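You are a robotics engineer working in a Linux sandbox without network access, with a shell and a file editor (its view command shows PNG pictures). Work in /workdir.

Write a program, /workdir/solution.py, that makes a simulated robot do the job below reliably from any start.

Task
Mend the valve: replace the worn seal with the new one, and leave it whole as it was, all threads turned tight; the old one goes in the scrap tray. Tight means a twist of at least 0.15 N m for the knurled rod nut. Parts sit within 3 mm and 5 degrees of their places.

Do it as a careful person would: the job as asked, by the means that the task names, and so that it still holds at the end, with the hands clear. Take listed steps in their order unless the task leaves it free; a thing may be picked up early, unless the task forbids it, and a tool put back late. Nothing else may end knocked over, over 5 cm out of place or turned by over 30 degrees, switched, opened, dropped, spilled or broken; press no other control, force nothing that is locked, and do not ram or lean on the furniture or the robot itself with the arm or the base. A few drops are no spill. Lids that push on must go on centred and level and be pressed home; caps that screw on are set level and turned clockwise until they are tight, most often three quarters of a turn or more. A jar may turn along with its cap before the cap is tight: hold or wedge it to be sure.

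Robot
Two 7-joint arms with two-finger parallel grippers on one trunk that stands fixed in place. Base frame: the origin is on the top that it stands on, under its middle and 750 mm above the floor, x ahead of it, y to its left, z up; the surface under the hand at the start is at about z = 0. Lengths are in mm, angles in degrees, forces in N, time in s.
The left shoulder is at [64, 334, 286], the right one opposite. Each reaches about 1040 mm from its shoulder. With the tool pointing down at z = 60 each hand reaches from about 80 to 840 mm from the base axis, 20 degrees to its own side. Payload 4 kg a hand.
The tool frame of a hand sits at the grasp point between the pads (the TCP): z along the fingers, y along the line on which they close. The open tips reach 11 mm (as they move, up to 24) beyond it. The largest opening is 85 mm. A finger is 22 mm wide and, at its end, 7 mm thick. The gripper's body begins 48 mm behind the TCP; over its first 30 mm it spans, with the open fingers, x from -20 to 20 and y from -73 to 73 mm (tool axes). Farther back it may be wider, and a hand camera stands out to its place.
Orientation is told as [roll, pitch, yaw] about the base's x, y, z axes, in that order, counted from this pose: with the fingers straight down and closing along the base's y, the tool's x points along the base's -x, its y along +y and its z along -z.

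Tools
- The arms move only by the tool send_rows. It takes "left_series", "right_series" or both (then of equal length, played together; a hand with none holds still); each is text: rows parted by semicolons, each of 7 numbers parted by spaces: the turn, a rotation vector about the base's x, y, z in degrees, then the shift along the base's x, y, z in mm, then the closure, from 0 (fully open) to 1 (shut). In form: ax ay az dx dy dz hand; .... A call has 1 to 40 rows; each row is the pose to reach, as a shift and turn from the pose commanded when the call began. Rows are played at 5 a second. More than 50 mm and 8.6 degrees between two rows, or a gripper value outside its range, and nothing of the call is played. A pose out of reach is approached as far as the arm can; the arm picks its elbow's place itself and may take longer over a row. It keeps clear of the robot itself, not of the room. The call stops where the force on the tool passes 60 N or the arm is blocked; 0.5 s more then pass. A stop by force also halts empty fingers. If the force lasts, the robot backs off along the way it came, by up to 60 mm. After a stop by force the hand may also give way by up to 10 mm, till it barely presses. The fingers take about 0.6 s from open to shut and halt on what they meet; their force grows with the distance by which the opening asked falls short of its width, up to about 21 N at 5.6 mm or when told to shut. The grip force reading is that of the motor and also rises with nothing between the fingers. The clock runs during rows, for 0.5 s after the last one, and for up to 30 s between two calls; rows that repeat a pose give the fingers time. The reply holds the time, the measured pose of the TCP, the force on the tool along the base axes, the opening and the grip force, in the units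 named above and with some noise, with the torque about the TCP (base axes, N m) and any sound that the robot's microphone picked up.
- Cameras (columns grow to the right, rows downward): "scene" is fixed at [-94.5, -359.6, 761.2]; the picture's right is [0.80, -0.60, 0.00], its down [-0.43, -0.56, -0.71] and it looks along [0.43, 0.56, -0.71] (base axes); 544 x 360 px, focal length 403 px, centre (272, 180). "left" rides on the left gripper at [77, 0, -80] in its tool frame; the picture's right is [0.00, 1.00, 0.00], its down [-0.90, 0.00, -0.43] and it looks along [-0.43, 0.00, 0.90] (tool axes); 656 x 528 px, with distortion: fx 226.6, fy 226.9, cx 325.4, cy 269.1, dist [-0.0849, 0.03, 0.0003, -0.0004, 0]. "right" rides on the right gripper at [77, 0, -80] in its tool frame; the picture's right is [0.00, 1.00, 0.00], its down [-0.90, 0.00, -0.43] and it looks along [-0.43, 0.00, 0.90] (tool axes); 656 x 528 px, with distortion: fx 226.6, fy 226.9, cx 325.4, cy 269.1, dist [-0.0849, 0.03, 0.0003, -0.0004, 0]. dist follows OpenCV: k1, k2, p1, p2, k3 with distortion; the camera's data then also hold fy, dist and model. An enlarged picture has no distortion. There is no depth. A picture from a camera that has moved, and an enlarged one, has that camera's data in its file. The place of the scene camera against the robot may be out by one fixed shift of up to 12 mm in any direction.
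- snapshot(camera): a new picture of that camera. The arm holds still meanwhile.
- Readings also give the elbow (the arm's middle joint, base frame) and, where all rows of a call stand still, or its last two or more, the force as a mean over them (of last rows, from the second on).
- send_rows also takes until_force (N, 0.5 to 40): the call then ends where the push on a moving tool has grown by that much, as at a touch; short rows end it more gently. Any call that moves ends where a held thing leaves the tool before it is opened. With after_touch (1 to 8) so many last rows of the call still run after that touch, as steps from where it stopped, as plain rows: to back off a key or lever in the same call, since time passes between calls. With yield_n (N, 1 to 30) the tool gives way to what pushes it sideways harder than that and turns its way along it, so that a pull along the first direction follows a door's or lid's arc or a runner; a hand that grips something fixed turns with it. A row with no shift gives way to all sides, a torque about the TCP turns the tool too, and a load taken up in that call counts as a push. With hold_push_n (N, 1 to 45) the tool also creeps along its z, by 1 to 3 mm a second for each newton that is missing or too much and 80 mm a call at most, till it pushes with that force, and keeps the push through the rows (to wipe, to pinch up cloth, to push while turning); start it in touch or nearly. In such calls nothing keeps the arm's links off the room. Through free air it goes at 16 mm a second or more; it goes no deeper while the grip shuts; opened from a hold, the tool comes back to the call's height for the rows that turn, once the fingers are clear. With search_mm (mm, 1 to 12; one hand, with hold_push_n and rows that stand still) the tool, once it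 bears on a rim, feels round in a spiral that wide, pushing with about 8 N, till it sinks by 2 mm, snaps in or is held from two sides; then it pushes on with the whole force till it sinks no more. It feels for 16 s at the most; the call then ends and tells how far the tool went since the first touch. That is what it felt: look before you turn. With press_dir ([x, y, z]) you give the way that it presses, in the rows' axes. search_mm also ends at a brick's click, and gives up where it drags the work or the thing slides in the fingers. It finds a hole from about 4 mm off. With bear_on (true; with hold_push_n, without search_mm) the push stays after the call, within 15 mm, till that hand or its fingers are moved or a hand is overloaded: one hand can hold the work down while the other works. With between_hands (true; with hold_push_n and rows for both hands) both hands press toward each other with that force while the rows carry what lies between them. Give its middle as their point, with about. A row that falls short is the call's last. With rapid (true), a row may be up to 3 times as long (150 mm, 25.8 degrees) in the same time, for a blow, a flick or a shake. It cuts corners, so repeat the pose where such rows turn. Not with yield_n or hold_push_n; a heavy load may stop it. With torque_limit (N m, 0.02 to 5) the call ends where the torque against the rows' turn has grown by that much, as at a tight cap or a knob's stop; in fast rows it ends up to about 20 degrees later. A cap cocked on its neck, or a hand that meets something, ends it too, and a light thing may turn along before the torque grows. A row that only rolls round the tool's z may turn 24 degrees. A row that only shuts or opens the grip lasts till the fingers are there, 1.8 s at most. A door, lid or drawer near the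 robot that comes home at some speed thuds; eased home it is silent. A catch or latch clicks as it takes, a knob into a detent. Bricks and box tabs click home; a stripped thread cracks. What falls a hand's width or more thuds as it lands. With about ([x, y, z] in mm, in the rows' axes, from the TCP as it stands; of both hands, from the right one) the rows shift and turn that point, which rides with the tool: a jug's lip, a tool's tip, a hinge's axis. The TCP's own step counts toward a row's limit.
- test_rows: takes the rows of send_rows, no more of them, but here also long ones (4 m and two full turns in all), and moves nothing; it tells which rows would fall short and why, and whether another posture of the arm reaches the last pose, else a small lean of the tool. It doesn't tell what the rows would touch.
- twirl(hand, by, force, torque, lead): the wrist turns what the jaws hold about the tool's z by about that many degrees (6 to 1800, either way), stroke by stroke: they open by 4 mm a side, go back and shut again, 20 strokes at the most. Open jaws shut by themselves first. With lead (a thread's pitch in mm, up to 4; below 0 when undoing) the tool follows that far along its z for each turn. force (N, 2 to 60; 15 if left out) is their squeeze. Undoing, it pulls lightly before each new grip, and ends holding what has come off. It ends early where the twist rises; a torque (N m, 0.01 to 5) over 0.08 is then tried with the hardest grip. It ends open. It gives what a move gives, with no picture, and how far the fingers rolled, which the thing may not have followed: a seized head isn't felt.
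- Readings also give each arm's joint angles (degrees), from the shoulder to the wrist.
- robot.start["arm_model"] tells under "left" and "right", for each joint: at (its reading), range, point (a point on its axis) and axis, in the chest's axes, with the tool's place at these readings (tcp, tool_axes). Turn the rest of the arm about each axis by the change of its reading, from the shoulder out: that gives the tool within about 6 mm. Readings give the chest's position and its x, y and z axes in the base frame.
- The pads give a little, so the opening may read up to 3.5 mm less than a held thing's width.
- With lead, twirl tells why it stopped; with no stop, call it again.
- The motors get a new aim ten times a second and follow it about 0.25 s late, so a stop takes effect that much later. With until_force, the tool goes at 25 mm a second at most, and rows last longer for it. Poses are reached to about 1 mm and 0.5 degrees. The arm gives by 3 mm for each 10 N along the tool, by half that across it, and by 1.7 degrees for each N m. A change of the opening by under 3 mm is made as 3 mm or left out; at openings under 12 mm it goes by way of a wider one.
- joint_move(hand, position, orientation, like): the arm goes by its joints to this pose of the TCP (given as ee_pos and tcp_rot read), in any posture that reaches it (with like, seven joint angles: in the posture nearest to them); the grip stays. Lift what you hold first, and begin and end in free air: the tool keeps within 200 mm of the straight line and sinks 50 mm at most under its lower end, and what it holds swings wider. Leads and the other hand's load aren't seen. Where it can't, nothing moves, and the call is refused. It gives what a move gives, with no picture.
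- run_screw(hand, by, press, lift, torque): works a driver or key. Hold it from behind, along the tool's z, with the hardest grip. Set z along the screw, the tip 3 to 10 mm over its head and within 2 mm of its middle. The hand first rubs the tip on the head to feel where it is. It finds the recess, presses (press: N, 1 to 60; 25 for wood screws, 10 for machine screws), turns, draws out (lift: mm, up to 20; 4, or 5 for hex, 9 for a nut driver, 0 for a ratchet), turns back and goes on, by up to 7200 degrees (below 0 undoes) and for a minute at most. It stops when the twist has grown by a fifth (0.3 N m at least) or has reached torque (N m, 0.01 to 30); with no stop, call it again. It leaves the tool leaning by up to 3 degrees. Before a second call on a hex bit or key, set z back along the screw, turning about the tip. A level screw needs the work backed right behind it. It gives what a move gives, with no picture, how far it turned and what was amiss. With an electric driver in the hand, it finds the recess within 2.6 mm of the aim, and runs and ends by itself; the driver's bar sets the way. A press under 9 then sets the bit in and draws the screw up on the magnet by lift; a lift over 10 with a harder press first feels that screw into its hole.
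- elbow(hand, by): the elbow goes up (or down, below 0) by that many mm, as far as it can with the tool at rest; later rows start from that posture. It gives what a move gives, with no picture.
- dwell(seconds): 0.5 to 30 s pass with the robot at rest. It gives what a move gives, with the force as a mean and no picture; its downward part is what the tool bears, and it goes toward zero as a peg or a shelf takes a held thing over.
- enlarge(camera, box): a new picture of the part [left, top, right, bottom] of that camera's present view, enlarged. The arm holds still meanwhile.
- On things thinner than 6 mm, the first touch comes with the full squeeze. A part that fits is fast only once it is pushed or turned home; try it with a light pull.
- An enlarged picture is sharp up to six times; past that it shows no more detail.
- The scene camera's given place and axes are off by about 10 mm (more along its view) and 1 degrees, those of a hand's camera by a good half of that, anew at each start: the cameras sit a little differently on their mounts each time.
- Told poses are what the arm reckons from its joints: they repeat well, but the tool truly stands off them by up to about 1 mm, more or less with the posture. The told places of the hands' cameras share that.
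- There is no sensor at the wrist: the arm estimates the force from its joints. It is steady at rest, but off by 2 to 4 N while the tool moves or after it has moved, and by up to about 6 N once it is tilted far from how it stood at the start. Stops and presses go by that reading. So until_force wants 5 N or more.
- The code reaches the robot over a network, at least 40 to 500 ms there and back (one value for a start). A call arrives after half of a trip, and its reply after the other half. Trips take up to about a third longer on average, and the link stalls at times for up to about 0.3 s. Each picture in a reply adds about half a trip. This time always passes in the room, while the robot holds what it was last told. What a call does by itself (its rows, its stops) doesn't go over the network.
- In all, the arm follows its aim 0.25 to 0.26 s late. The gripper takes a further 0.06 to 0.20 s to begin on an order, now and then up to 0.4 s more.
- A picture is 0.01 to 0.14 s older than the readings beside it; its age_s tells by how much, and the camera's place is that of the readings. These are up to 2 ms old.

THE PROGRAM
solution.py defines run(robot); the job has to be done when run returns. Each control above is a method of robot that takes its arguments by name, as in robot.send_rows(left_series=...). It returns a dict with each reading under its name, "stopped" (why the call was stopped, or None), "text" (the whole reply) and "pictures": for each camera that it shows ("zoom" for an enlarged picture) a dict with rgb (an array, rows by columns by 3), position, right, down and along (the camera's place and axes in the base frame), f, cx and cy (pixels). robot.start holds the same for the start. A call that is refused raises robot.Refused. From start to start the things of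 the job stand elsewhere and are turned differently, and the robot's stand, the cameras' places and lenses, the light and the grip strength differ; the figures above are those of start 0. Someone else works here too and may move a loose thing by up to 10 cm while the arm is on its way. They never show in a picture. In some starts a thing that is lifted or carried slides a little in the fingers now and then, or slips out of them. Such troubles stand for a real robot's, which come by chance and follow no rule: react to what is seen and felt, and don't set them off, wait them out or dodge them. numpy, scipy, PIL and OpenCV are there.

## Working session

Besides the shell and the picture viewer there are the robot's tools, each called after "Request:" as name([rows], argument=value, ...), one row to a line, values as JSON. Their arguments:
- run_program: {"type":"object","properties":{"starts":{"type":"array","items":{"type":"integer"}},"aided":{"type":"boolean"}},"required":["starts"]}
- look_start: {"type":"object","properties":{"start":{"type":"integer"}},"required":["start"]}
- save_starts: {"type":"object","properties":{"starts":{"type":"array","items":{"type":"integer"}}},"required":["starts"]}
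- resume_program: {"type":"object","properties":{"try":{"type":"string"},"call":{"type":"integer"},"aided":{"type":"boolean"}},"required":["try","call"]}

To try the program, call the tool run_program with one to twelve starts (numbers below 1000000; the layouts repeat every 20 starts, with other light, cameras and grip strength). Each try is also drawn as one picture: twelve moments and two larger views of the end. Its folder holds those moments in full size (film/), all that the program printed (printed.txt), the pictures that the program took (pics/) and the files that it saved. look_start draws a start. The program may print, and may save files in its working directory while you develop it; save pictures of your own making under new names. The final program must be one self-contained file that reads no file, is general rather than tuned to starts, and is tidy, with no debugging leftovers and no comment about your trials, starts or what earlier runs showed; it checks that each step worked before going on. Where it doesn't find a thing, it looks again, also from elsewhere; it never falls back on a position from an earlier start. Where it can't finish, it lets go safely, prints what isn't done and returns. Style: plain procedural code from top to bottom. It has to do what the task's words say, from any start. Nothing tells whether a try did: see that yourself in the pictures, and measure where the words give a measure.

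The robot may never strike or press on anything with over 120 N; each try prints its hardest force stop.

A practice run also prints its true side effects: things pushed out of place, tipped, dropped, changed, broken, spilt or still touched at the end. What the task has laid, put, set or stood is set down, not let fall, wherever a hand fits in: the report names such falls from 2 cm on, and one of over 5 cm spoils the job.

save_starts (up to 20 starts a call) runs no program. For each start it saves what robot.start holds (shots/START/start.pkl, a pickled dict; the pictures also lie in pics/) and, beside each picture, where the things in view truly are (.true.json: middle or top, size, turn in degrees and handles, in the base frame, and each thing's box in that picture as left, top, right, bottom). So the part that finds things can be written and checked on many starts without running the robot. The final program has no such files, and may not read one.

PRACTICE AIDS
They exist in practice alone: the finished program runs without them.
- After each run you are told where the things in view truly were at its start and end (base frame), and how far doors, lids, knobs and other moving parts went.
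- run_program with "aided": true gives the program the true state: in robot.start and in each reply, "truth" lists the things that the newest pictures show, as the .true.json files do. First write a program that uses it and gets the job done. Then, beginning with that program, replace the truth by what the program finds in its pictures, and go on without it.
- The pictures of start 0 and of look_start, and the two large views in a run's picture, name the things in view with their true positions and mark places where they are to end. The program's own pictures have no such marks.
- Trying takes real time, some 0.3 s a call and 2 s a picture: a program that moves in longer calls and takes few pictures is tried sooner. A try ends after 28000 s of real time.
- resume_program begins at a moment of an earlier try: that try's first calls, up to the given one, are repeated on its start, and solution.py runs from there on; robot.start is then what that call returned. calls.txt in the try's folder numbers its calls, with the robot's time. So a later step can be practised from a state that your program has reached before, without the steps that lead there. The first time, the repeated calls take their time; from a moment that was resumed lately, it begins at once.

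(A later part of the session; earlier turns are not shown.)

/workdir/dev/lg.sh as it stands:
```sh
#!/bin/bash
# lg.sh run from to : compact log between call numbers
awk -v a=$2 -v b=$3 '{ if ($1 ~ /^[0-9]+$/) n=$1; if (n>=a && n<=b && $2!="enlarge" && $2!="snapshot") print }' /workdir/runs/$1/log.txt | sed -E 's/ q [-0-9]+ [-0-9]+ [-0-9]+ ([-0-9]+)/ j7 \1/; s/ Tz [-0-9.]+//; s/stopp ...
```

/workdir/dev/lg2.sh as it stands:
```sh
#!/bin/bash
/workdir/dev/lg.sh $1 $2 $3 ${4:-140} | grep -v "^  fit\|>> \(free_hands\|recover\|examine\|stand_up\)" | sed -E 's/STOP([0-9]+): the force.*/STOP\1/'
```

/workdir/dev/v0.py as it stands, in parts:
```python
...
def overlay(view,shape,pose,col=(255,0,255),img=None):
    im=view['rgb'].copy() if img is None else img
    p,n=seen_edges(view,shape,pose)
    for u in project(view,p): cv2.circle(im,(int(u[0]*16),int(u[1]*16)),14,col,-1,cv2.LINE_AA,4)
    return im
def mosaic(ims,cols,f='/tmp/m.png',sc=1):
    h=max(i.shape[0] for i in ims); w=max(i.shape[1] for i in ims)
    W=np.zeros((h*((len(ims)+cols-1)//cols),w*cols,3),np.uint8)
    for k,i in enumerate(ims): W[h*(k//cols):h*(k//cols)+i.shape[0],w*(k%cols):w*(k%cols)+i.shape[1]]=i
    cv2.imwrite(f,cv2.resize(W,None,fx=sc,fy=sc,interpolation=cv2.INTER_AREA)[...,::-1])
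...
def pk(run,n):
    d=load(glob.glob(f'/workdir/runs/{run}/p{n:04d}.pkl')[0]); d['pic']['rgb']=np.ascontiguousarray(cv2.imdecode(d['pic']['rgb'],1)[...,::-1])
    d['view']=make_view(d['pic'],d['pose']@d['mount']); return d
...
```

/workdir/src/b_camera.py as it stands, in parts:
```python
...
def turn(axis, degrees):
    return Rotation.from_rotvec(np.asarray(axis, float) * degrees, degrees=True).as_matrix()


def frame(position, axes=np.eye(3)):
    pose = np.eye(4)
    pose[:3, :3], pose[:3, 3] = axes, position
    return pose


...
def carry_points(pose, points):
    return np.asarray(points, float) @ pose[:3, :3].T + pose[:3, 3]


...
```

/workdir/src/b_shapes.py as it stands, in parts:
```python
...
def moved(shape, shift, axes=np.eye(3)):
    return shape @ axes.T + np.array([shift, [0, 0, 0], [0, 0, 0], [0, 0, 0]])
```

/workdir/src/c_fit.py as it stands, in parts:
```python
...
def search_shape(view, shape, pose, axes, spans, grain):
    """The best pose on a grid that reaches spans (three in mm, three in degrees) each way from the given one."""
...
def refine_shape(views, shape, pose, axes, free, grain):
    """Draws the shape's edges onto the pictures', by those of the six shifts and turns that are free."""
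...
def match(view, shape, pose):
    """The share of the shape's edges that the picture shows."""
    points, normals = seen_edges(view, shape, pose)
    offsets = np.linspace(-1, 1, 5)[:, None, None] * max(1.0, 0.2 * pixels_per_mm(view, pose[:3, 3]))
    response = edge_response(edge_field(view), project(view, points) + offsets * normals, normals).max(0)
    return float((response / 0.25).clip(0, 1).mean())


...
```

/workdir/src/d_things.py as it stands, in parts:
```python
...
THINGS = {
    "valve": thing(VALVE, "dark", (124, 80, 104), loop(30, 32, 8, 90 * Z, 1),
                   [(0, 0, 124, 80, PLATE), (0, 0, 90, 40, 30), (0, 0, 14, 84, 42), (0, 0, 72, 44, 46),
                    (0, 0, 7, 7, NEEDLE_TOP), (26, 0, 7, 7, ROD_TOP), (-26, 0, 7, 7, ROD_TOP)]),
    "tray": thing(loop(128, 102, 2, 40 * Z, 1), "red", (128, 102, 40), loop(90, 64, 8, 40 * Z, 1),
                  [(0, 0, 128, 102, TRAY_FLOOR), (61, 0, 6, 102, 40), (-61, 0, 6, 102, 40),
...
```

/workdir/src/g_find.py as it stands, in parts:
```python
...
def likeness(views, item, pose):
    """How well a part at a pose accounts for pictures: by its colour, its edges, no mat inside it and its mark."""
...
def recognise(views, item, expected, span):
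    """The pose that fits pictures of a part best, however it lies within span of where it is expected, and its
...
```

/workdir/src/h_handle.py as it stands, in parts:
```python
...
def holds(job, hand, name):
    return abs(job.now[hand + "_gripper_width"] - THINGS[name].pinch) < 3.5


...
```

```bash
cd /workdir; dev/lg2.sh 029_start200 335 432 170
```

```text
335 r t728 | 339.9 250.3 149.5 | 0.0 -0.1 -136.8 F -1.9 -0.5 0.4 w 27.6 0.1 j7 -29
  look piston OK 
337 r t730 | 339.9 250.0 149.5 | 0.0 -0.1 -136.7 F -1.8 -0.4 0.6 w 27.6 0.1 j7 -28
338 r t731 | 340.9 250.0 70.1 | 0.1 0.2 -136.7 F -0.1 -1.5 0.0 w 27.6 0.0 j7 -30
339 r until_=8 t733 | 340.8 250.0 40.2 | 0.1 0.2 -136.7 F 0.2 0.0 1.0 w 27.6 0.1 j7 -30
340 r t735 | 340.8 250.1 40.1 | 0.1 0.2 -136.7 F 0.1 -0.1 1.1 w 12.0 35.8 j7 -30
>> take_hold right piston
  look piston OK 
  grip 0.49 0.08 -39.99 y135.0 t0.2
>> lower_into piston
342 r t737 | 340.8 250.4 159.4 | 0.1 0.1 -136.7 F 0.5 -0.6 -0.8 w 12.0 35.7 j7 -29
343 r t739 | 240.4 73.5 158.7 | -0.1 0.2 -90.4 F -0.1 -0.3 1.0 w 12.0 35.9 j7 5
  look piston OK 
345 r t740 | 239.3 72.9 148.2 | -0.1 0.2 -90.4 F -0.1 -1.1 1.7 w 12.0 35.4 j7 4
346 r until_=12 t748 | 239.9 72.9 101.1 | 0.0 0.2 -90.4 F -1.7 -3.9 10.8 w 12.0 36.4 j7 1
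347 r t750 | 239.9 72.9 101.0 | -0.1 0.2 -90.4 F -0.7 -1.2 1.6 w 21.6 0.0 j7 1
348 r t751 | 239.8 73.8 149.9 | -0.1 0.2 -90.4 F 0.1 -0.8 -0.4 w 21.6 0.0 j7 4
  look piston OK 
>> put_on cover
>> insert cover
>> pick right cover
350 r t753 | 239.8 73.8 149.7 | -0.1 0.2 -90.4 F 0.0 -0.8 -0.5 w 59.6 0.1 j7 4
351 r t756 | 139.7 -29.5 150.4 | -0.1 -0.1 170.3 F -0.3 -1.1 1.7 w 59.6 0.1 j7 -89
  look cover OK 
353 r t758 | 139.8 -29.4 150.3 | -0.1 -0.1 170.4 F -0.3 -1.2 1.7 w 59.6 0.0 j7 -89
354 r t759 | 139.4 -30.0 69.6 | -0.1 -0.1 170.4 F -0.7 -0.7 2.1 w 59.6 0.1 j7 -93
355 r until_=8 t762 | 139.3 -30.1 26.9 | -0.1 -0.1 170.4 F -0.6 -1.2 1.2 w 59.6 0.1 j7 -95
356 r t764 | 139.3 -30.0 26.8 | -0.1 -0.1 170.0 F -0.7 -0.8 0.9 w 44.0 35.7 j7 -95
>> take_hold right cover
  look cover OK 
  grip -0.46 0.07 -26.53 y0.1 t0.4
>> lower_into cover
358 r t766 | 139.5 -29.9 146.4 | -0.1 -0.1 169.9 F 0.4 -0.7 -0.6 w 44.0 35.8 j7 -89
359 r t770 | 240.3 71.8 145.8 | 0.3 0.0 -90.5 F 0.3 -0.7 0.0 w 44.0 36.0 j7 3
  look cover OK 
!! MISHAP the cover has slid in the fingers
361 r t771 | 240.3 71.8 146.0 | 0.2 0.0 -90.5 F 0.1 -0.6 -0.1 w 44.0 35.4 j7 3
>> lay_down right
362 test every row is in reach
363 r t774 | 329.8 170.0 146.1 | -0.1 0.1 -48.5 F -1.5 -1.5 -0.1 w 44.0 35.8 j7 48
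364 r t775 | 330.0 170.3 76.1 | -0.1 0.1 -48.1 F 0.0 -1.7 0.2 w 44.0 35.4 j7 46
365 r until_=8 t778 | 329.8 170.1 38.7 | -0.1 0.1 -48.1 F 0.9 -1.3 -0.8 w 44.0 35.7 j7 44
366 r until_=7 t780 | 330.2 171.0 28.6 | 0.0 0.0 -48.1 F 0.2 -1.2 1.2 w 44.0 35.8 j7 44 STOP9
367 r t781 | 330.2 171.0 28.6 | 0.0 0.0 -48.1 F 0.3 -1.0 0.8 w 54.8 0.1 j7 44
368 l t782 | 370.0 499.8 399.9 | 0.0 0.2 -151.1 F 1.3 -0.2 -0.1 w 85.2 0.0 j7 0
369 r t786 | 330.3 170.2 400.6 | 0.0 0.1 -48.1 F -0.4 0.4 -0.5 w 54.8 0.0 j7 60
370 r t787 | 330.4 170.3 400.2 | 0.0 0.0 -48.1 F -0.6 0.3 -0.5 w 54.8 0.1 j7 60
371 join r t791 | 369.7 -499.5 400.0 | -0.1 0.0 151.1 F 0.5 0.0 1.2 w 54.8 0.2 j7 1
>> put_right cover
>> find cover
372 r t797 | 325.0 162.8 399.9 | 0.0 0.0 151.6 F 0.3 -0.6 0.6 w 54.8 0.0 j7 -94
374 r t801 | 325.6 163.4 400.2 | -0.1 -0.1 -118.3 F -0.6 -1.6 0.9 w 54.8 0.0 j7 -8
376 r t804 | 325.6 163.5 400.2 | 0.2 0.0 -28.3 F -0.1 -1.0 1.2 w 54.8 0.1 j7 78
378 r t807 | 324.8 99.1 399.9 | 0.0 0.0 -96.6 F -0.4 0.8 -0.2 w 54.8 0.0 j7 14
380 r t812 | 325.4 162.4 399.9 | 0.0 0.0 -93.3 F -0.7 -1.8 -0.3 w 54.8 0.1 j7 16
381 r t814 | 325.3 163.3 149.5 | 0.0 0.1 -93.2 F -0.8 -0.4 1.6 w 54.8 0.1 j7 8
  seen at 328 176 0 : 330 171 8 tilt 0 s0.98 []
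## SEEN cover -99 90 8 t0
>> put_on cover
>> insert cover
>> pick right cover
383 r t821 | 325.3 163.3 149.9 | 0.0 0.1 -93.2 F -0.8 -0.3 1.6 w 60.8 0.1 j7 8
384 r t823 | 330.5 171.4 150.4 | 0.1 0.1 -48.1 F -1.2 -1.4 0.8 w 60.8 0.1 j7 47
  look cover OK 
386 r t824 | 330.5 171.5 150.7 | 0.1 0.1 -48.1 F -1.1 -1.3 0.8 w 60.8 0.1 j7 47
387 r t826 | 330.0 170.9 70.1 | -0.1 0.0 -48.1 F -0.6 1.0 1.5 w 60.8 0.1 j7 45
388 r until_=8 t828 | 330.2 170.8 26.2 | -0.1 0.0 -48.1 F -1.5 0.0 2.2 w 60.8 0.0 j7 43
389 r t830 | 330.6 171.3 27.6 | -0.1 0.1 -48.1 F -1.7 0.9 3.4 w 44.0 35.5 j7 43
>> take_hold right cover
  look cover OK 
  grip -0.53 0.17 -27.43 y0.0 t0.2
>> lower_into cover
391 r t832 | 330.0 171.0 146.4 | 0.0 0.1 -48.1 F -1.8 -0.4 -1.1 w 44.0 35.9 j7 48
392 r t834 | 240.1 72.2 146.2 | 0.0 0.0 -90.3 F -0.8 -0.7 0.8 w 44.0 36.2 j7 3
  look cover OK 
!! MISHAP the cover has slid in the fingers
394 r t836 | 240.0 72.2 145.8 | 0.0 0.0 -90.2 F -0.8 -0.9 0.8 w 44.0 35.3 j7 3
>> lay_down right
395 test every row is in reach
396 r t840 | 140.2 -20.4 146.1 | -0.2 0.0 -174.3 F -0.3 -1.3 -0.6 w 44.0 36.5 j7 -77
397 r t841 | 140.1 -19.5 77.6 | -0.2 0.0 -174.2 F -1.3 -1.5 1.5 w 33.2 1.2 j7 -82 STOP3: the held thing left the tool; the commanded pose is now the measured one
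!! MISHAP the right hand stopped: STOP3: the held thing left the tool; the commanded pose is now the measured one
398 r t842 | 140.1 -19.6 77.4 | -0.2 0.0 -174.2 F -1.4 -1.5 1.4 w 0.0 28.5 j7 -82
399 r t844 | 140.1 -19.6 77.4 | -0.2 0.0 -174.2 F -1.4 -1.6 1.6 w 10.0 0.0 j7 -82
400 l t845 | 370.0 499.8 399.9 | 0.0 0.2 -151.1 F 1.3 -0.1 -0.4 w 85.2 0.1 j7 0
401 r t848 | 139.8 -19.7 400.2 | -0.2 0.0 -174.2 F -0.6 -1.8 1.0 w 10.0 0.1 j7 -70
402 r t848 | 139.9 -19.6 400.0 | -0.2 0.0 -174.2 F -0.6 -1.9 0.9 w 10.0 0.1 j7 -70
403 join r t853 | 369.5 -499.8 399.9 | -0.2 -0.2 151.4 F 0.3 0.2 0.8 w 10.0 0.1 j7 0
>> put_right cover
>> find cover
404 r t858 | 140.6 -19.9 399.7 | 0.2 0.1 165.2 F 0.0 -2.3 0.9 w 10.0 0.1 j7 -92
406 r t861 | 140.8 -19.2 399.6 | -0.2 -0.1 -104.6 F -1.4 -1.4 0.0 w 10.0 0.1 j7 -2
408 r t865 | 140.5 -19.7 400.4 | 0.2 -0.1 -14.4 F -0.2 -0.8 -0.5 w 10.0 0.1 j7 88
410 r t868 | 136.6 -66.2 399.9 | -0.2 0.2 -106.1 F -0.2 -0.1 0.8 w 10.0 0.0 j7 11
411 r t870 | 136.7 -66.0 399.9 | -0.2 0.1 -106.0 F -0.3 0.0 0.8 w 10.0 0.1 j7 11
413 r t876 | 158.1 -29.0 399.6 | 0.2 -0.2 162.0 F -1.0 -0.2 -0.3 w 10.0 0.1 j7 -93
414 r t879 | 156.4 -29.4 149.4 | 0.0 0.0 162.1 F -1.1 -2.4 2.1 w 10.0 0.1 j7 -118
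  seen at 148 -28 0 : 157 -29 8 tilt 0 s0.98 []
## SEEN cover 102 -83 8 t0
>> put_on cover
>> insert cover
>> pick right cover
416 r t886 | 157.0 -29.1 150.4 | 0.0 0.0 162.1 F -1.0 -2.1 1.6 w 60.4 0.1 j7 -118
417 r t888 | 156.8 -29.2 150.6 | 0.0 0.0 173.0 F -0.4 -1.4 0.3 w 60.4 0.0 j7 -109
  look cover OK 
419 r t889 | 156.8 -29.1 150.7 | 0.0 0.0 173.0 F -0.4 -1.2 0.5 w 60.4 0.0 j7 -109
420 r t890 | 156.9 -28.4 69.7 | 0.0 0.0 173.0 F -0.8 0.1 1.0 w 60.4 0.0 j7 -123
421 r until_=8 t893 | 156.8 -28.6 27.1 | 0.0 0.0 173.0 F -0.3 -2.0 1.0 w 60.4 0.1 j7 -130
422 r t895 | 157.0 -28.5 27.2 | 0.0 0.1 173.0 F -0.7 -1.9 0.8 w 44.0 36.4 j7 -130
>> take_hold right cover
  look cover OK 
  grip -0.30 0.06 -26.80 y180.0 t0.1
>> lower_into cover
424 r t897 | 156.6 -28.6 146.4 | -0.1 0.0 172.9 F -0.2 -1.3 -1.0 w 44.0 35.6 j7 -110
425 r t900 | 239.7 72.7 146.2 | 0.1 0.1 -90.2 F -1.7 -1.5 -0.8 w 44.0 36.1 j7 -22
  look cover OK 
!! MISHAP the cover has slid in the fingers
427 r t903 | 239.8 72.6 146.1 | 0.1 0.1 -90.2 F -1.7 -1.7 -0.8 w 44.0 36.2 j7 -23
>> lay_down right
428 test every row is in reach
429 r t904 | 278.7 118.2 145.2 | -0.2 0.2 -70.9 F -1.1 -1.1 1.4 w 0.0 28.6 j7 1 STOP3: the held thing left the tool; the commanded pose is now the measured one
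!! MISHAP the right hand stopped: STOP3: the held thing left the tool; the commanded pose is now the measured one
430 r t905 | 278.8 118.2 145.2 | -0.1 0.2 -70.9 F -1.1 -1.0 2.0 w 0.0 29.3 j7 1
431 r t907 | 278.8 118.2 145.2 | -0.1 0.2 -70.9 F -1.1 -1.1 2.0 w 10.0 0.0 j7 1
432 l t908 | 370.0 499.8 399.9 | 0.0 0.2 -151.1 F 1.2 -0.1 -0.5 w 85.2 0.1 j7 0
```

```bash
cd /workdir; dev/lg.sh 029_start200 429 640 | grep "seen at\|>> find\|>> survey\|MISHAP"; cat runs/029_start200/printed.txt | head -30; ls runs/029_start200 | head -20
```

```text
!! MISHAP the right hand stopped: STOP3: the held thing left the tool; the commanded pose is now the measured one
>> find cover
  seen at 272 120 0 : 270 88 64 tilt 88 s0.46 []
  seen at 240 73 99 : 214 64 102 tilt 91 s0.15 []
  seen at 240 47 99 : 268 75 97 tilt 88 s0.42 []
  seen at 240 99 99 : 268 85 94 tilt 94 s0.57 []
  seen at 216 128 0 : 208 90 57 tilt 93 s0.49 []
  seen at 372 -8 0 : 420 27 34 tilt 60 s0.39 []
  seen at 272 36 0 : 270 65 28 tilt 90 s0.36 []
  seen at 212 20 0 : 216 43 21 tilt 62 s0.00 []
  seen at 352 -136 0 : 329 -159 8 tilt 0 s-0.00 []
>> survey
  seen at 276 108 0 : 248 119 29 tilt 60 s0.00 []
  seen at 240 73 99 : 269 59 96 tilt 93 s0.56 []
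  seen at 240 47 99 : 269 61 98 tilt 93 s0.56 []
  seen at 240 99 99 : 214 76 107 tilt 0 s-0.00 []
  seen at 272 60 0 : 248 30 -6 tilt 6 s0.00 []
  seen at 364 0 0 : 406 21 22 tilt 90 s0.35 []
  seen at 212 20 0 : 211 50 41 tilt 90 s0.36 []
  seen at 216 128 0 : 210 82 41 tilt 90 s0.52 []
  seen at 348 -136 0 : 311 -119 8 tilt 0 s-0.00 []
  seen at 264 -180 0 : 295 -173 8 tilt 0 s-0.00 []
>> survey
  seen at 276 112 0 : 248 115 -1 tilt 16 s0.00 []
  seen at 240 73 99 : 269 71 95 tilt 91 s0.59 []
  seen at 240 47 99 : 269 64 96 tilt 91 s0.55 []
  seen at 240 99 99 : 269 69 95 tilt 91 s0.56 []
  seen at 272 56 0 : 248 24 5 tilt 63 s0.00 []
  seen at 364 0 0 : 400 17 35 tilt 90 s0.51 []
  seen at 212 20 0 : 211 65 41 tilt 90 s0.52 []
  seen at 216 128 0 : 210 82 41 tilt 90 s0.53 []
  seen at 348 -136 0 : 328 -159 8 tilt 0 s-0.00 []
  seen at 252 -176 0 : 230 -149 8 tilt 0 s-0.00 []
!! MISHAP the cover is not to be found
[call 222] Mishap: the piston does not sit right in the fingers.
[call 285] Mishap: the new seal is not between the fingers.
[call 360] Mishap: the cover has slid in the fingers.
[call 393] Mishap: the cover has slid in the fingers.
[call 397] Mishap: the right hand stopped: stopped in row 3 (right hand): the held thing left the tool; the commanded pose is now the measured one.
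[call 426] Mishap: the cover has slid in the fingers.
[call 429] Mishap: the right hand stopped: stopped in row 3 (right hand): the held thing left the tool; the commanded pose is now the measured one.
[call 639] Mishap: the cover is not to be found.
[call 837] Mishap: the cover is not to be found.
Not done: put on the cover; put on the first nut; put on the second nut.
END calls 841 t 2064.0 main right
calls.txt
film
film.png
log.txt
p0008.pkl
p0010.pkl
p0012.pkl
p0014.pkl
p0018.pkl
p0020.pkl
p0022.pkl
p0024.pkl
p0026.pkl
p0029.pkl
p0033.pkl
p0038.pkl
p0040.pkl
p0042.pkl
p0045.pkl
p0047.pkl
```

```bash
cd /workdir; grep -n "seen at 372 -8\|seen at 364 0" -B6 runs/029_start200/log.txt | grep "enlarge\|seen at" | head -12
```

```text
749-473 enlarge right
752-476 enlarge right
753:     seen at 372 -8 0 : 420 27 34 tilt 60 s0.39 []
839-544 enlarge right
842-547 enlarge right
843:     seen at 364 0 0 : 406 21 22 tilt 90 s0.35 []
933-617 enlarge right
936-620 enlarge right
937:     seen at 364 0 0 : 400 17 35 tilt 90 s0.51 []
1099-743 enlarge right
1102-746 enlarge right
1103:     seen at 364 0 0 : 400 16 35 tilt 90 s0.50 []
```

```bash
cd /workdir; cat > /tmp/a.py <<'E'
exec(open('/workdir/dev/v0.py').read())
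ims=[pk('029_start200',n)['view']['rgb'] for n in (473,476,544,547,617,620)]
mosaic(ims,3,sc=0.7)
E
python3 /tmp/a.py
```

```text
(no output)
```

View /tmp/m.png

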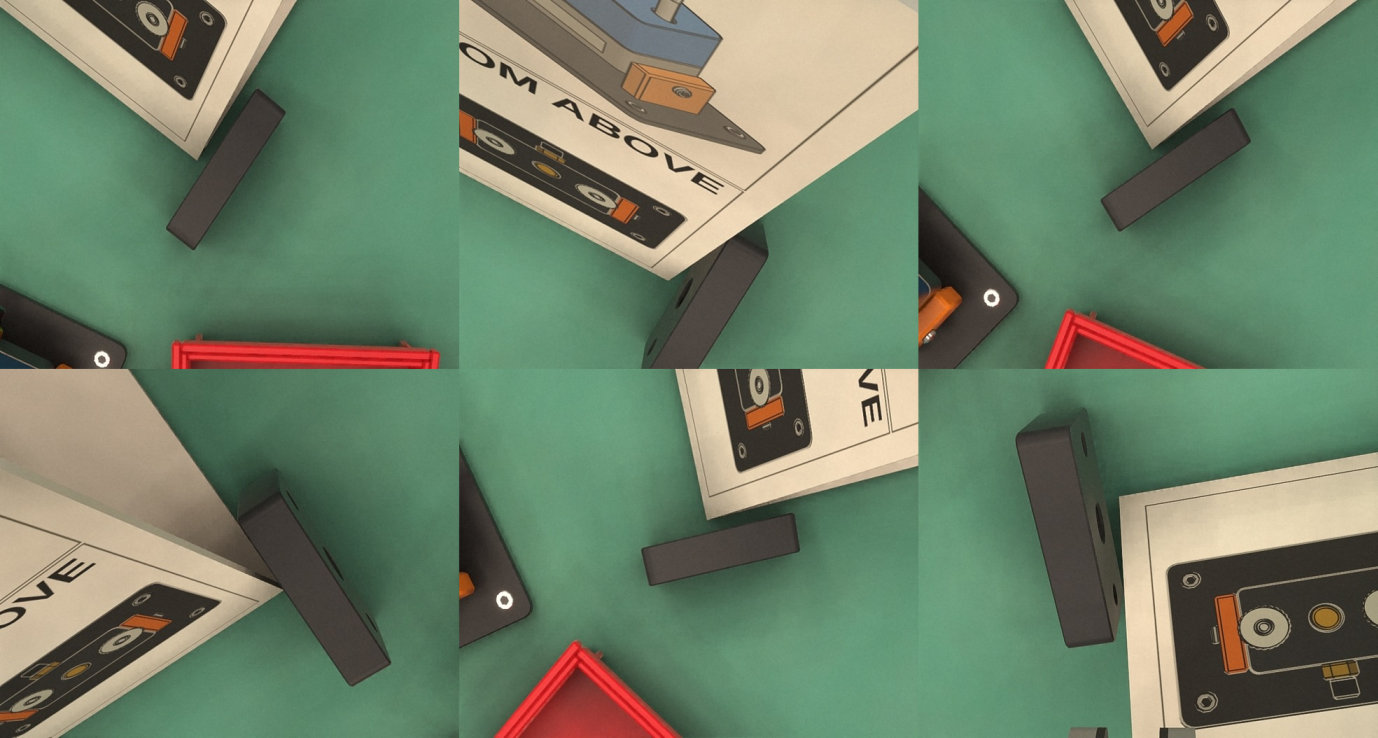

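```bash
cd /workdir; cat > /tmp/a.py <<'E'
exec(open('/workdir/dev/v0.py').read())
item=THINGS['cover']; ims=[]
for a,b,pl in ((473,476,(372,-8)),(544,547,(364,0)),(617,620,(364,0))):
    v=pk('029_start200',a)['view']; w=pk('029_start200',b)['view']
    exp=frame([*pl,0]); span=15+70/4
    solid, grain = moved(item.solid, -item.holds[0]), max(1.5, span / 8)
    for tilt, spin, yaw in itertools.product((0,90), (0, 90), (0, 90, 180, 270)):
        level = tilt % 180 == 0
        if (level and spin + yaw > 90): continue
        axes = turn(Z, yaw) @ turn(Y, tilt) @ turn(Z, spin)
        pose = frame(exp[:3, 3] - (solid[:, 0] @ axes[2]).min() * Z, axes)
        pose = search_shape(v, solid, pose, np.eye(3), [span,span,0,0,0,45], grain)
        p1=refine_shape([v], solid, pose, np.eye(3), [0, 1, 5], grain)
        P=p1@frame(-item.holds[0])
        print(tilt,spin,yaw,p1[:3,3].round(0),'%.2f %.2f'%(match(v,item.solid,P),likeness([v],item,P)))
    P,s=recognise([v],item,exp,span); print('best',carry_points(P,item.holds[0]).round(),s)
    ims.append(overlay(v,item.solid,P))
    T=frame([378,-2,22],turn(Z,-11)@turn(X,90))
    T=refine_shape([v,w],solid,T,np.eye(3),[0,1,5],2)@frame(-item.holds[0])
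    print('true',carry_points(T,item.holds[0]).round(),match(v,item.solid,T),likeness([v],item,T),likeness([v,w],item,T))
    ims.append(overlay(v,item.solid,T))
mosaic(ims,3,sc=0.7)
E
python3 /tmp/a.py
```

```text
0 0 0 [377. -10.   8.] 0.29 -0.12
0 0 90 [389. -25.   8.] 0.21 0.00
0 90 0 [389. -25.   8.] 0.21 0.00
90 0 0 [389.  34.  35.] 0.64 0.64
90 0 90 [401.  15.  35.] 0.63 0.62
90 0 180 [389.  34.  35.] 0.64 0.64
90 0 270 [401.  15.  35.] 0.63 0.62
90 90 0 [387.  24.  22.] 0.49 0.48
90 90 90 [390.  18.  22.] 0.47 0.19
90 90 180 [387.  24.  22.] 0.49 0.48
90 90 270 [390.  18.  22.] 0.47 0.16
best [417.  16. -62.] 0.7089117221326127
true [378.  -2.  22.] 0.8898879949224512 0.889888 0.7328404
0 0 0 [378. -10.   8.] 0.29 -0.14
0 0 90 [332. -32.   8.] 0.22 0.00
0 90 0 [332. -32.   8.] 0.22 0.00
90 0 0 [373.  31.  35.] 0.34 0.00
90 0 90 [400.  16.  35.] 0.68 0.67
90 0 180 [373.  31.  35.] 0.34 0.00
90 0 270 [400.  16.  35.] 0.68 0.67
90 90 0 [372.  28.  22.] 0.40 0.00
90 90 90 [390.  18.  22.] 0.51 0.35
90 90 180 [372.  28.  22.] 0.40 0.00
90 90 270 [390.  18.  22.] 0.51 0.29
best [400.  16.  44.] 0.7117784332435854
true [378.  -1.  22.] 0.8720553230848193 0.87205535 0.80610514
0 0 0 [377. -10.   8.] 0.28 -0.21
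0 0 90 [332. -32.   8.] 0.22 0.00
0 90 0 [332. -32.   8.] 0.22 0.00
90 0 0 [373.  31.  35.] 0.57 0.00
90 0 90 [400.  16.  35.] 0.68 0.68
90 0 180 [373.  31.  35.] 0.57 0.00
90 0 270 [400.  16.  35.] 0.68 0.68
90 90 0 [372.  28.  22.] 0.52 0.00
90 90 90 [388.  17.  22.] 0.59 0.37
90 90 180 [387.  25.  22.] 0.49 0.49
90 90 270 [388.  17.  22.] 0.59 0.32
best [400.  16.  40.] 0.7152914858207888
true [378.  -1.  22.] 0.9271846457107696 0.92718464 0.85533446
```

View /tmp/m.png

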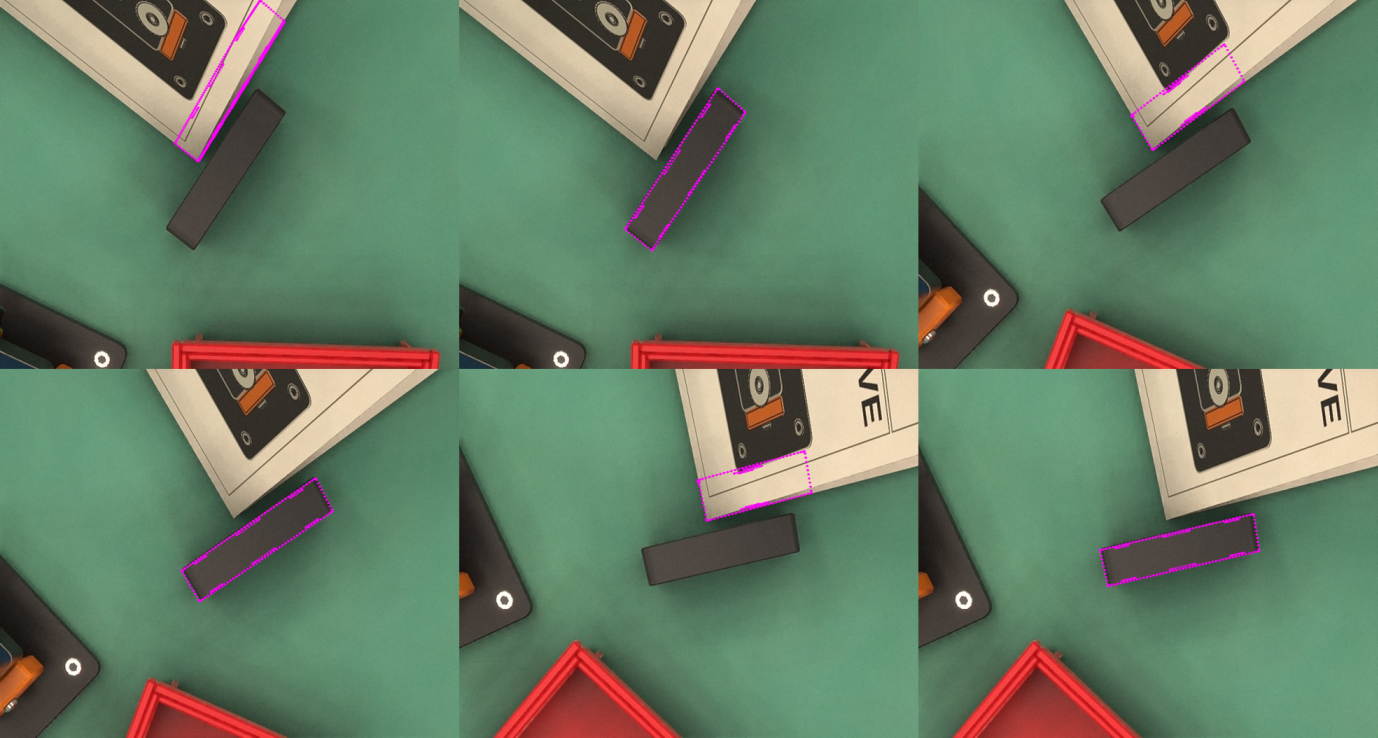

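```bash
cd /workdir; for f in runs/01[2-9]_*/log.txt runs/02*/log.txt; do grep -B4 "MISHAP.*\(has slid\|does not sit right\)" $f | grep "fit\|MISHAP" | sed "s|^|$(echo $f | cut -d/ -f2) |" | cut -c1-150; done | head -80
```

```text
021_start108      fit 240.86 -27.98 119.10 y89.8 t0.3 -> 240.90 -27.98 116.74 y89.8 t0.3 q0.76
021_start108 !! MISHAP the piston has slid in the fingers
029_start200      fit 240.16 72.69 60.84 y-90.2 t0.0 -> 240.61 72.69 61.25 y-90.2 t0.0 q0.45
029_start200 !! MISHAP the piston does not sit right in the fingers
029_start200      fit 240.52 72.26 119.27 y-90.4 t0.5 -> 240.67 72.47 117.53 y-90.7 t0.7 q0.93
029_start200 !! MISHAP the cover has slid in the fingers
029_start200      fit 240.28 72.73 118.77 y-90.3 t0.2 -> 240.28 72.88 114.70 y-90.4 t0.2 q0.91
029_start200 !! MISHAP the cover has slid in the fingers
029_start200      fit 239.80 73.05 119.40 y89.8 t0.2 -> 239.93 73.16 113.03 y89.7 t0.3 q0.89
029_start200 !! MISHAP the cover has slid in the fingers
029_start206      fit 239.73 122.29 118.38 y45.3 t0.3 -> 239.74 122.29 115.82 y45.3 t0.3 q0.80
029_start206 !! MISHAP the new seal has slid in the fingers
029_start206      fit 240.30 148.12 118.80 y159.4 t0.3 -> 240.30 148.09 120.66 y159.4 t0.3 q0.82
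029_start206 !! MISHAP the second nut has slid in the fingers
029_start210      fit 240.34 122.79 118.97 y89.9 t0.7 -> 240.33 122.76 114.46 y89.7 t0.5 q0.88
029_start210 !! MISHAP the cover has slid in the fingers
029_start215      fit 189.78 -28.10 118.96 y-89.7 t0.8 -> 189.79 -28.04 115.40 y-89.6 t0.8 q0.84
029_start215 !! MISHAP the cover has slid in the fingers
```

```bash
cd /workdir; for d in runs/017_* runs/021_* runs/029_*; do echo "$(basename $d): $(grep -c '>> take_hold' $d/log.txt) holds; $(grep MISHAP $d/log.txt | sed -E 's/!! MISHAP the //; s/(left|right) hand stopped.*left the tool.*/FELL/; s/ the fingers//' | cut -c1-40 | tr '\n' ';')"; done
```

```text
017_start1: 14 holds; FELL;FELL;piston is not to be found;piston is not to be found;piston is not to be found;
017_start15: 13 holds; 
017_start16: 13 holds; 
017_start17: 12 holds; 
017_start2: 14 holds; FELL;FELL;
017_start4: 12 holds; cover has something in the way of;
021_start107: 12 holds; 
021_start108: 13 holds; piston has slid in;
021_start109: 13 holds; 
021_start111: 13 holds; 
021_start112: 12 holds; 
021_start113: 12 holds; 
021_start114: 13 holds; 
021_start118: 13 holds; 
029_start200: 12 holds; piston does not sit right in;new seal is not between;cover has slid in;cover has slid in;FELL;cover has slid in;FELL;cover is not to be found;cover is not to be found;
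029_start201: 12 holds; 
029_start202: 12 holds; 
029_start203: 13 holds; 
029_start204: 0 holds; 
029_start205: 12 holds; 
029_start206: 14 holds; new seal has slid in;FELL;second nut is not between;second nut has slid in;FELL;second nut got a twist of only 0.14 N m;second nut got a twist of only 0.15 N m;
029_start210: 13 holds; cover has slid in;cover is not between;
029_start215: 15 holds; FELL;cover has slid in;first nut is not between;
029_start216: 13 holds; new seal is not between;
029_start217: 12 holds; 
029_start219: 13 holds; piston is not between;
```

```bash
cd /workdir; for s in 200 206 210 215 216 219; do echo "== $s"; cat runs/029_start$s/printed.txt | cut -c1-110 | head -12; done; dev/lg.sh 029_start200 214 226 170;  dev/lg.sh 029_start200 276 286 170
```

```text
== 200
[call 222] Mishap: the piston does not sit right in the fingers.
[call 285] Mishap: the new seal is not between the fingers.
[call 360] Mishap: the cover has slid in the fingers.
[call 393] Mishap: the cover has slid in the fingers.
[call 397] Mishap: the right hand stopped: stopped in row 3 (right hand): the held thing left the tool; the co
[call 426] Mishap: the cover has slid in the fingers.
[call 429] Mishap: the right hand stopped: stopped in row 3 (right hand): the held thing left the tool; the co
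[call 639] Mishap: the cover is not to be found.
[call 837] Mishap: the cover is not to be found.
Not done: put on the cover; put on the first nut; put on the second nut.
END calls 841 t 2064.0 main right
== 206
[call 285] Mishap: the new seal has slid in the fingers.
[call 334] Mishap: the right hand stopped: stopped in row 6 (right hand): the held thing left the tool; the co
[call 473] Mishap: the second nut is not between the fingers.
[call 536] Mishap: the second nut has slid in the fingers.
[call 541] Mishap: the right hand stopped: stopped in row 5 (right hand): the held thing left the tool; the co
[call 742] Mishap: the second nut got a twist of only 0.14 N m.
[call 773] Mishap: the second nut got a twist of only 0.15 N m.
The valve is mended, its nuts are tight and the worn seal is in the scrap tray.
END calls 815 t 1800.7 main right
== 210
[call 326] Mishap: the cover has slid in the fingers.
[call 355] Mishap: the cover is not between the fingers.
The valve is mended, its nuts are tight and the worn seal is in the scrap tray.
END calls 596 t 1365.6 main right
== 215
[call 321] Mishap: the left hand stopped: stopped in row 5 (left hand): the held thing left the tool; the comm
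[call 381] Mishap: the cover has slid in the fingers.
[call 426] Mishap: the first nut is not between the fingers.
The valve is mended, its nuts are tight and the worn seal is in the scrap tray.
END calls 604 t 1329.6 main left
== 216
[call 294] Mishap: the new seal is not between the fingers.
The valve is mended, its nuts are tight and the worn seal is in the scrap tray.
END calls 543 t 1202.6 main left
== 219
[call 306] Mishap: the piston is not between the fingers.
The valve is mended, its nuts are tight and the worn seal is in the scrap tray.
END calls 521 t 1220.3 main left
214 r until_=6 t501 | 140.1 -29.8 27.6 | -0.2 0.1 170.2 F -1.3 0.8 -0.9 w 44.0 35.9 j7 -121 STOP12: the force on the tool changed by as much as was asked; the commanded p
215 r t502 | 140.1 -29.9 27.6 | -0.2 0.0 170.2 F -1.2 0.6 -0.3 w 54.8 0.2 j7 -121
216 r t504 | 139.4 -30.4 149.9 | -0.2 0.0 170.2 F 0.9 -1.3 -0.4 w 54.8 0.0 j7 -102
>> take_off piston
>> draw_off piston
217 r t506 | 139.5 -30.3 150.1 | -0.2 0.0 170.2 F 0.9 -1.3 -0.5 w 27.6 0.0 j7 -102
218 r t509 | 240.7 73.1 149.8 | -0.2 0.0 -90.4 F 0.8 -1.3 -1.1 w 27.6 0.0 j7 -13
  fit 240.16 72.69 64.00 y-90.2 -> 240.16 72.69 60.84 y-90.2 q0.77
  look piston OK 
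220 r until_=8 t512 | 240.5 72.8 100.5 | -0.2 0.0 -90.5 F -0.3 -1.1 0.4 w 27.6 0.0 j7 -17
221 r t514 | 240.5 72.8 100.6 | -0.2 0.0 -90.5 F -0.5 -1.2 0.5 w 12.0 35.6 j7 -17
>> take_hold right piston
  fit 240.16 72.69 60.84 y-90.2 -> 240.61 72.69 61.25 y-90.2 q0.45
  look piston NONE 
!! MISHAP the piston does not sit right in the fingers
>> recover
>> free_hands
223 r t516 | 240.5 72.8 100.6 | -0.2 0.0 -90.5 F -0.6 -1.2 0.5 w 12.0 35.2 j7 -17
>> lay_down right
224 r until_=25 t519 | 240.3 73.1 149.8 | -0.1 0.0 -90.5 F 0.2 -0.6 -1.1 w 12.0 35.6 j7 -13
225 test every row is in reach
226 r t520 | 240.6 72.6 155.2 | -0.2 0.0 -90.5 F 0.4 -0.2 -0.8 w 12.0 35.7 j7 -13
  fit 281.70 -89.75 0.00 y-66.1 -> 279.76 -90.72 0.00 y-66.2 q0.98
  look tray OK 
  fit 281.43 -90.20 4.00 y-156.1 -> 280.89 -89.87 4.00 y-156.1 q0.99
  look worn seal OK 
>> put_on new seal
>> insert new seal
>> pick right new seal
278 r t624 | 281.2 -89.6 150.3 | 0.1 -0.1 -156.2 F -1.3 -0.6 -0.8 w 44.0 0.2 j7 -33
279 r t626 | 262.9 208.0 150.0 | 0.1 -0.2 -105.0 F -0.3 -2.4 0.0 w 44.0 0.0 j7 -9
280 r t627 | 262.8 207.5 150.2 | 0.0 -0.2 -105.0 F -0.1 -2.5 0.0 w 44.0 0.0 j7 -9
  fit 262.96 207.55 0.00 y0.0 -> 262.41 207.44 0.00 y0.0 q0.96
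  look new seal OK 
282 r t629 | 262.8 207.5 150.2 | 0.0 -0.2 -105.0 F -0.2 -2.4 -0.1 w 44.0 0.0 j7 -9
283 r t630 | 262.9 207.1 69.8 | 0.0 -0.2 -105.0 F -0.2 -1.5 -0.1 w 44.0 0.1 j7 -12
284 r until_=8 t633 | 262.0 206.9 29.7 | 0.0 -0.2 -105.0 F -0.7 0.2 0.9 w 44.0 0.0 j7 -13
285 r t635 | 262.1 206.9 29.9 | 0.0 -0.2 -105.0 F -0.7 0.2 0.8 w 0.0 29.2 j7 -13
!! MISHAP the new seal is not between the fingers
>> recover
>> free_hands
286 r t636 | 262.0 206.9 29.9 | 0.0 -0.2 -105.0 F -0.8 0.3 0.8 w 10.0 0.2 j7 -13
```

```bash
cd /workdir; dev/lg.sh 029_start206 522 545 150; cat > /tmp/a.py <<'E'
exec(open('/workdir/dev/v0.py').read())
import re
ns=[int(l.split()[0]) for l in open('/workdir/runs/029_start206/log.txt') if re.match(r'\d+ enlarge',l)]
ims=[pk('029_start206',n)['view']['rgb'] for n in ns if 530<=n<=537 or 280<=n<=286]
print([n for n in ns if 530<=n<=537 or 280<=n<=286])
mosaic(ims,2,sc=0.8)
E
python3 /tmp/a.py
```

```text
523 r t1113 | 342.5 108.3 399.8 | -0.1 -0.1 172.2 F 1.7 0.8 0.5 w 31.7 0.0 j7 -72
524 r t1115 | 342.1 108.5 149.7 | -0.1 -0.1 172.2 F 1.3 -0.2 -0.1 w 31.7 0.0 j7 -77
  seen at 344 108 0 : 343 109 7 tilt 0 s1.00 []
## SEEN second nut 13 103 7 t0
>> put_on second nut
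>> start_nut second nut
>> pick right second nut
526 r t1118 | 342.3 108.6 150.1 | -0.1 -0.1 172.2 F 1.3 -0.2 0.0 w 37.4 0.0 j7 -77
527 r t1120 | 342.9 108.8 149.9 | -0.1 0.1 -154.6 F 0.6 1.1 -0.6 w 37.4 0.0 j7 -48
  fit 342.70 108.77 0.00 y-4.7 -> 343.06 108.69 0.00 y-4.7 q1.00
  look second nut OK 
529 r t1122 | 343.0 108.9 150.3 | -0.1 0.1 -154.7 F 0.1 0.9 0.3 w 37.4 0.0 j7 -48
530 r t1123 | 342.7 108.8 69.5 | -0.1 0.0 -154.7 F 0.8 0.4 0.4 w 37.4 0.0 j7 -52
531 r until_=8 t1126 | 342.8 108.0 26.4 | -0.1 0.0 -154.7 F 1.3 0.6 0.0 w 37.4 0.1 j7 -53
532 r t1127 | 343.3 108.3 27.6 | -0.1 0.1 -154.7 F 1.6 1.1 1.6 w 22.0 33.9 j7 -53
>> take_hold right second nut
  fit 343.06 108.69 0.00 y-4.7 -> 343.34 108.09 0.50 y-4.7 q0.83
  look second nut OK 
  grip 0.10 0.25 -27.10 y150.0 t0.1
>> lower_into second nut
534 r t1129 | 343.0 108.9 146.5 | -0.1 0.0 -154.7 F 0.6 0.8 -0.7 w 22.0 34.2 j7 -49
535 r t1134 | 240.2 147.8 145.9 | 0.1 -0.1 9.4 F 1.3 -0.1 -0.1 w 22.0 33.5 j7 81
  fit 240.30 148.12 118.80 y159.4 t0.3 -> 240.30 148.09 120.66 y159.4 t0.3 q0.82
  look second nut OK 
!! MISHAP the second nut has slid in the fingers
>> recover
>> free_hands
537 r t1135 | 240.3 147.7 145.9 | 0.1 -0.1 9.3 F 1.3 -0.1 -0.1 w 22.0 34.2 j7 81
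>> lay_down right
538 test every row is in reach
539 r t1141 | 350.1 130.2 146.0 | 0.3 0.1 -167.2 F 0.1 0.2 0.0 w 22.0 33.6 j7 -60
540 r t1142 | 350.3 129.8 77.5 | -0.2 -0.1 -167.1 F 1.6 1.2 -1.1 w 22.0 34.0 j7 -61
541 r until_=8 t1143 | 349.9 129.6 57.9 | -0.1 -0.2 -167.2 F 1.1 1.2 0.0 w 0.0 27.3 j7 -62 STOP5: the held thing left the tool; the commanded pose is 
!! MISHAP the right hand stopped: STOP5: the held thing left the tool; the commanded pose is now the measured one
>> recover
>> free_hands
542 r t1144 | 349.9 129.6 57.9 | -0.2 -0.1 -167.2 F 1.0 1.2 0.0 w 0.0 27.7 j7 -62
543 r t1146 | 349.9 129.6 57.9 | -0.1 -0.1 -167.2 F 1.0 1.1 0.0 w 10.1 0.1 j7 -62
544 l t1147 | 370.1 500.1 400.1 | 0.1 -0.2 -151.2 F 0.0 -0.1 -1.0 w 85.3 0.1 j7 1
545 r t1150 | 349.4 130.0 400.3 | -0.2 -0.1 -167.1 F 0.7 0.4 -0.8 w 10.1 0.1 j7 -53
[281, 285, 533, 536]
```

View /tmp/m.png

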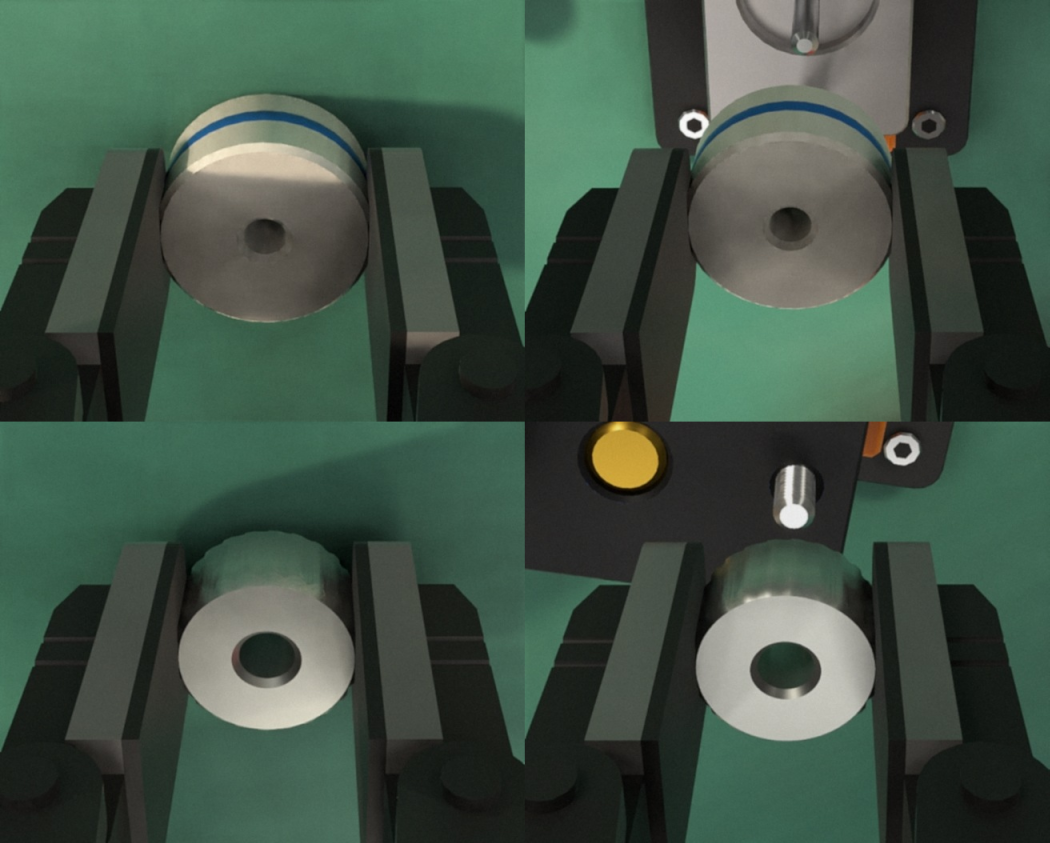

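```bash
cd /workdir; dev/lg.sh 029_start206 736 812 140 | grep -v "look\|fit" | awk '$0 ~ /w 2[0-9]\.|MISHAP/' | cut -c1-130 | head -50; grep -h "^[0-9]* send" runs/029_start206/log.txt | sed -n 1p >/dev/null
```

```text
739 r t1607 | 240.2 147.7 117.6 | 0.1 0.0 9.1 F 1.0 -1.1 0.5 w 21.6 33.6 j7 82
740 r t1611 | 242.5 152.6 114.8 | -1.5 -0.1 -109.8 F -23.1 1.7 0.8 w 22.0 34.2 j7 -19
741 r t1614 | 240.1 148.2 120.0 | 0.1 0.3 129.3 F 0.3 -2.6 3.7 w 22.0 33.9 j7 -121
!! MISHAP the second nut got a twist of only 0.14 N m
755 r t1646 | 239.8 147.7 117.4 | 0.2 0.1 9.7 F 0.7 -0.8 2.5 w 21.6 34.1 j7 84
756 r t1651 | 240.4 147.8 116.9 | -0.1 -0.1 129.7 F 1.5 -1.0 0.5 w 22.0 33.8 j7 -117
760 r t1659 | 240.4 147.8 117.2 | 0.1 0.1 9.4 F 0.4 -0.7 1.1 w 21.6 33.5 j7 84
761 r t1664 | 240.0 148.2 116.9 | -0.2 0.0 129.4 F -0.3 0.9 1.0 w 22.0 33.9 j7 -118
765 r t1672 | 240.3 147.8 117.5 | 0.1 0.2 9.4 F 0.9 -0.9 2.0 w 21.6 34.1 j7 84
766 r t1677 | 240.5 147.7 116.9 | -0.2 0.1 129.6 F 1.2 -0.2 -0.7 w 22.0 33.8 j7 -118
770 r t1685 | 240.2 147.8 118.5 | 0.0 0.2 9.5 F 0.5 0.6 2.0 w 21.6 33.5 j7 84
771 r t1689 | 242.4 152.0 115.5 | -1.5 -0.4 -109.0 F -24.8 1.2 0.9 w 22.0 33.7 j7 -15
772 r t1693 | 240.2 148.0 120.6 | -0.1 0.0 129.9 F 0.4 -1.7 4.9 w 22.0 33.4 j7 -118
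!! MISHAP the second nut got a twist of only 0.15 N m
786 r t1724 | 239.6 147.6 117.7 | 0.0 0.0 9.3 F 1.7 -0.3 0.9 w 21.6 33.8 j7 84
787 r t1729 | 239.8 148.3 116.9 | -0.1 0.1 129.5 F 0.2 0.2 1.0 w 22.0 33.8 j7 -118
791 r t1737 | 239.9 147.7 117.4 | 0.1 0.1 9.4 F 0.4 -1.2 0.2 w 21.6 33.4 j7 84
792 r t1742 | 240.4 147.6 116.9 | -0.1 0.1 129.6 F 1.1 -1.1 2.1 w 22.0 33.6 j7 -117
796 r t1750 | 240.1 147.8 117.4 | 0.1 -0.1 9.4 F 1.0 -0.3 0.3 w 21.6 33.8 j7 84
797 r t1756 | 240.1 148.1 116.3 | -0.3 0.0 129.7 F -0.4 1.5 -0.2 w 22.0 33.8 j7 -118
801 r t1764 | 239.9 147.7 118.0 | 0.3 -0.1 9.5 F 1.4 -0.3 2.4 w 21.6 33.6 j7 84
802 r t1767 | 242.3 151.9 115.0 | -1.5 -0.6 -109.3 F -25.6 3.2 0.9 w 21.6 34.2 j7 -15
803 r t1771 | 240.3 147.6 120.2 | -0.2 -0.2 129.8 F 0.0 -0.3 4.8 w 22.0 33.7 j7 -117
806 r t1779 | 240.4 148.0 117.6 | 0.2 -0.1 9.6 F 0.9 0.9 0.3 w 22.0 33.4 j7 84
807 r t1783 | 242.4 151.9 114.7 | -1.5 -0.8 -109.4 F -25.2 2.6 0.9 w 22.0 33.9 j7 -16
808 r t1787 | 240.5 147.7 120.4 | 0.0 0.2 129.6 F -0.6 -2.5 2.7 w 21.6 33.5 j7 -119
```

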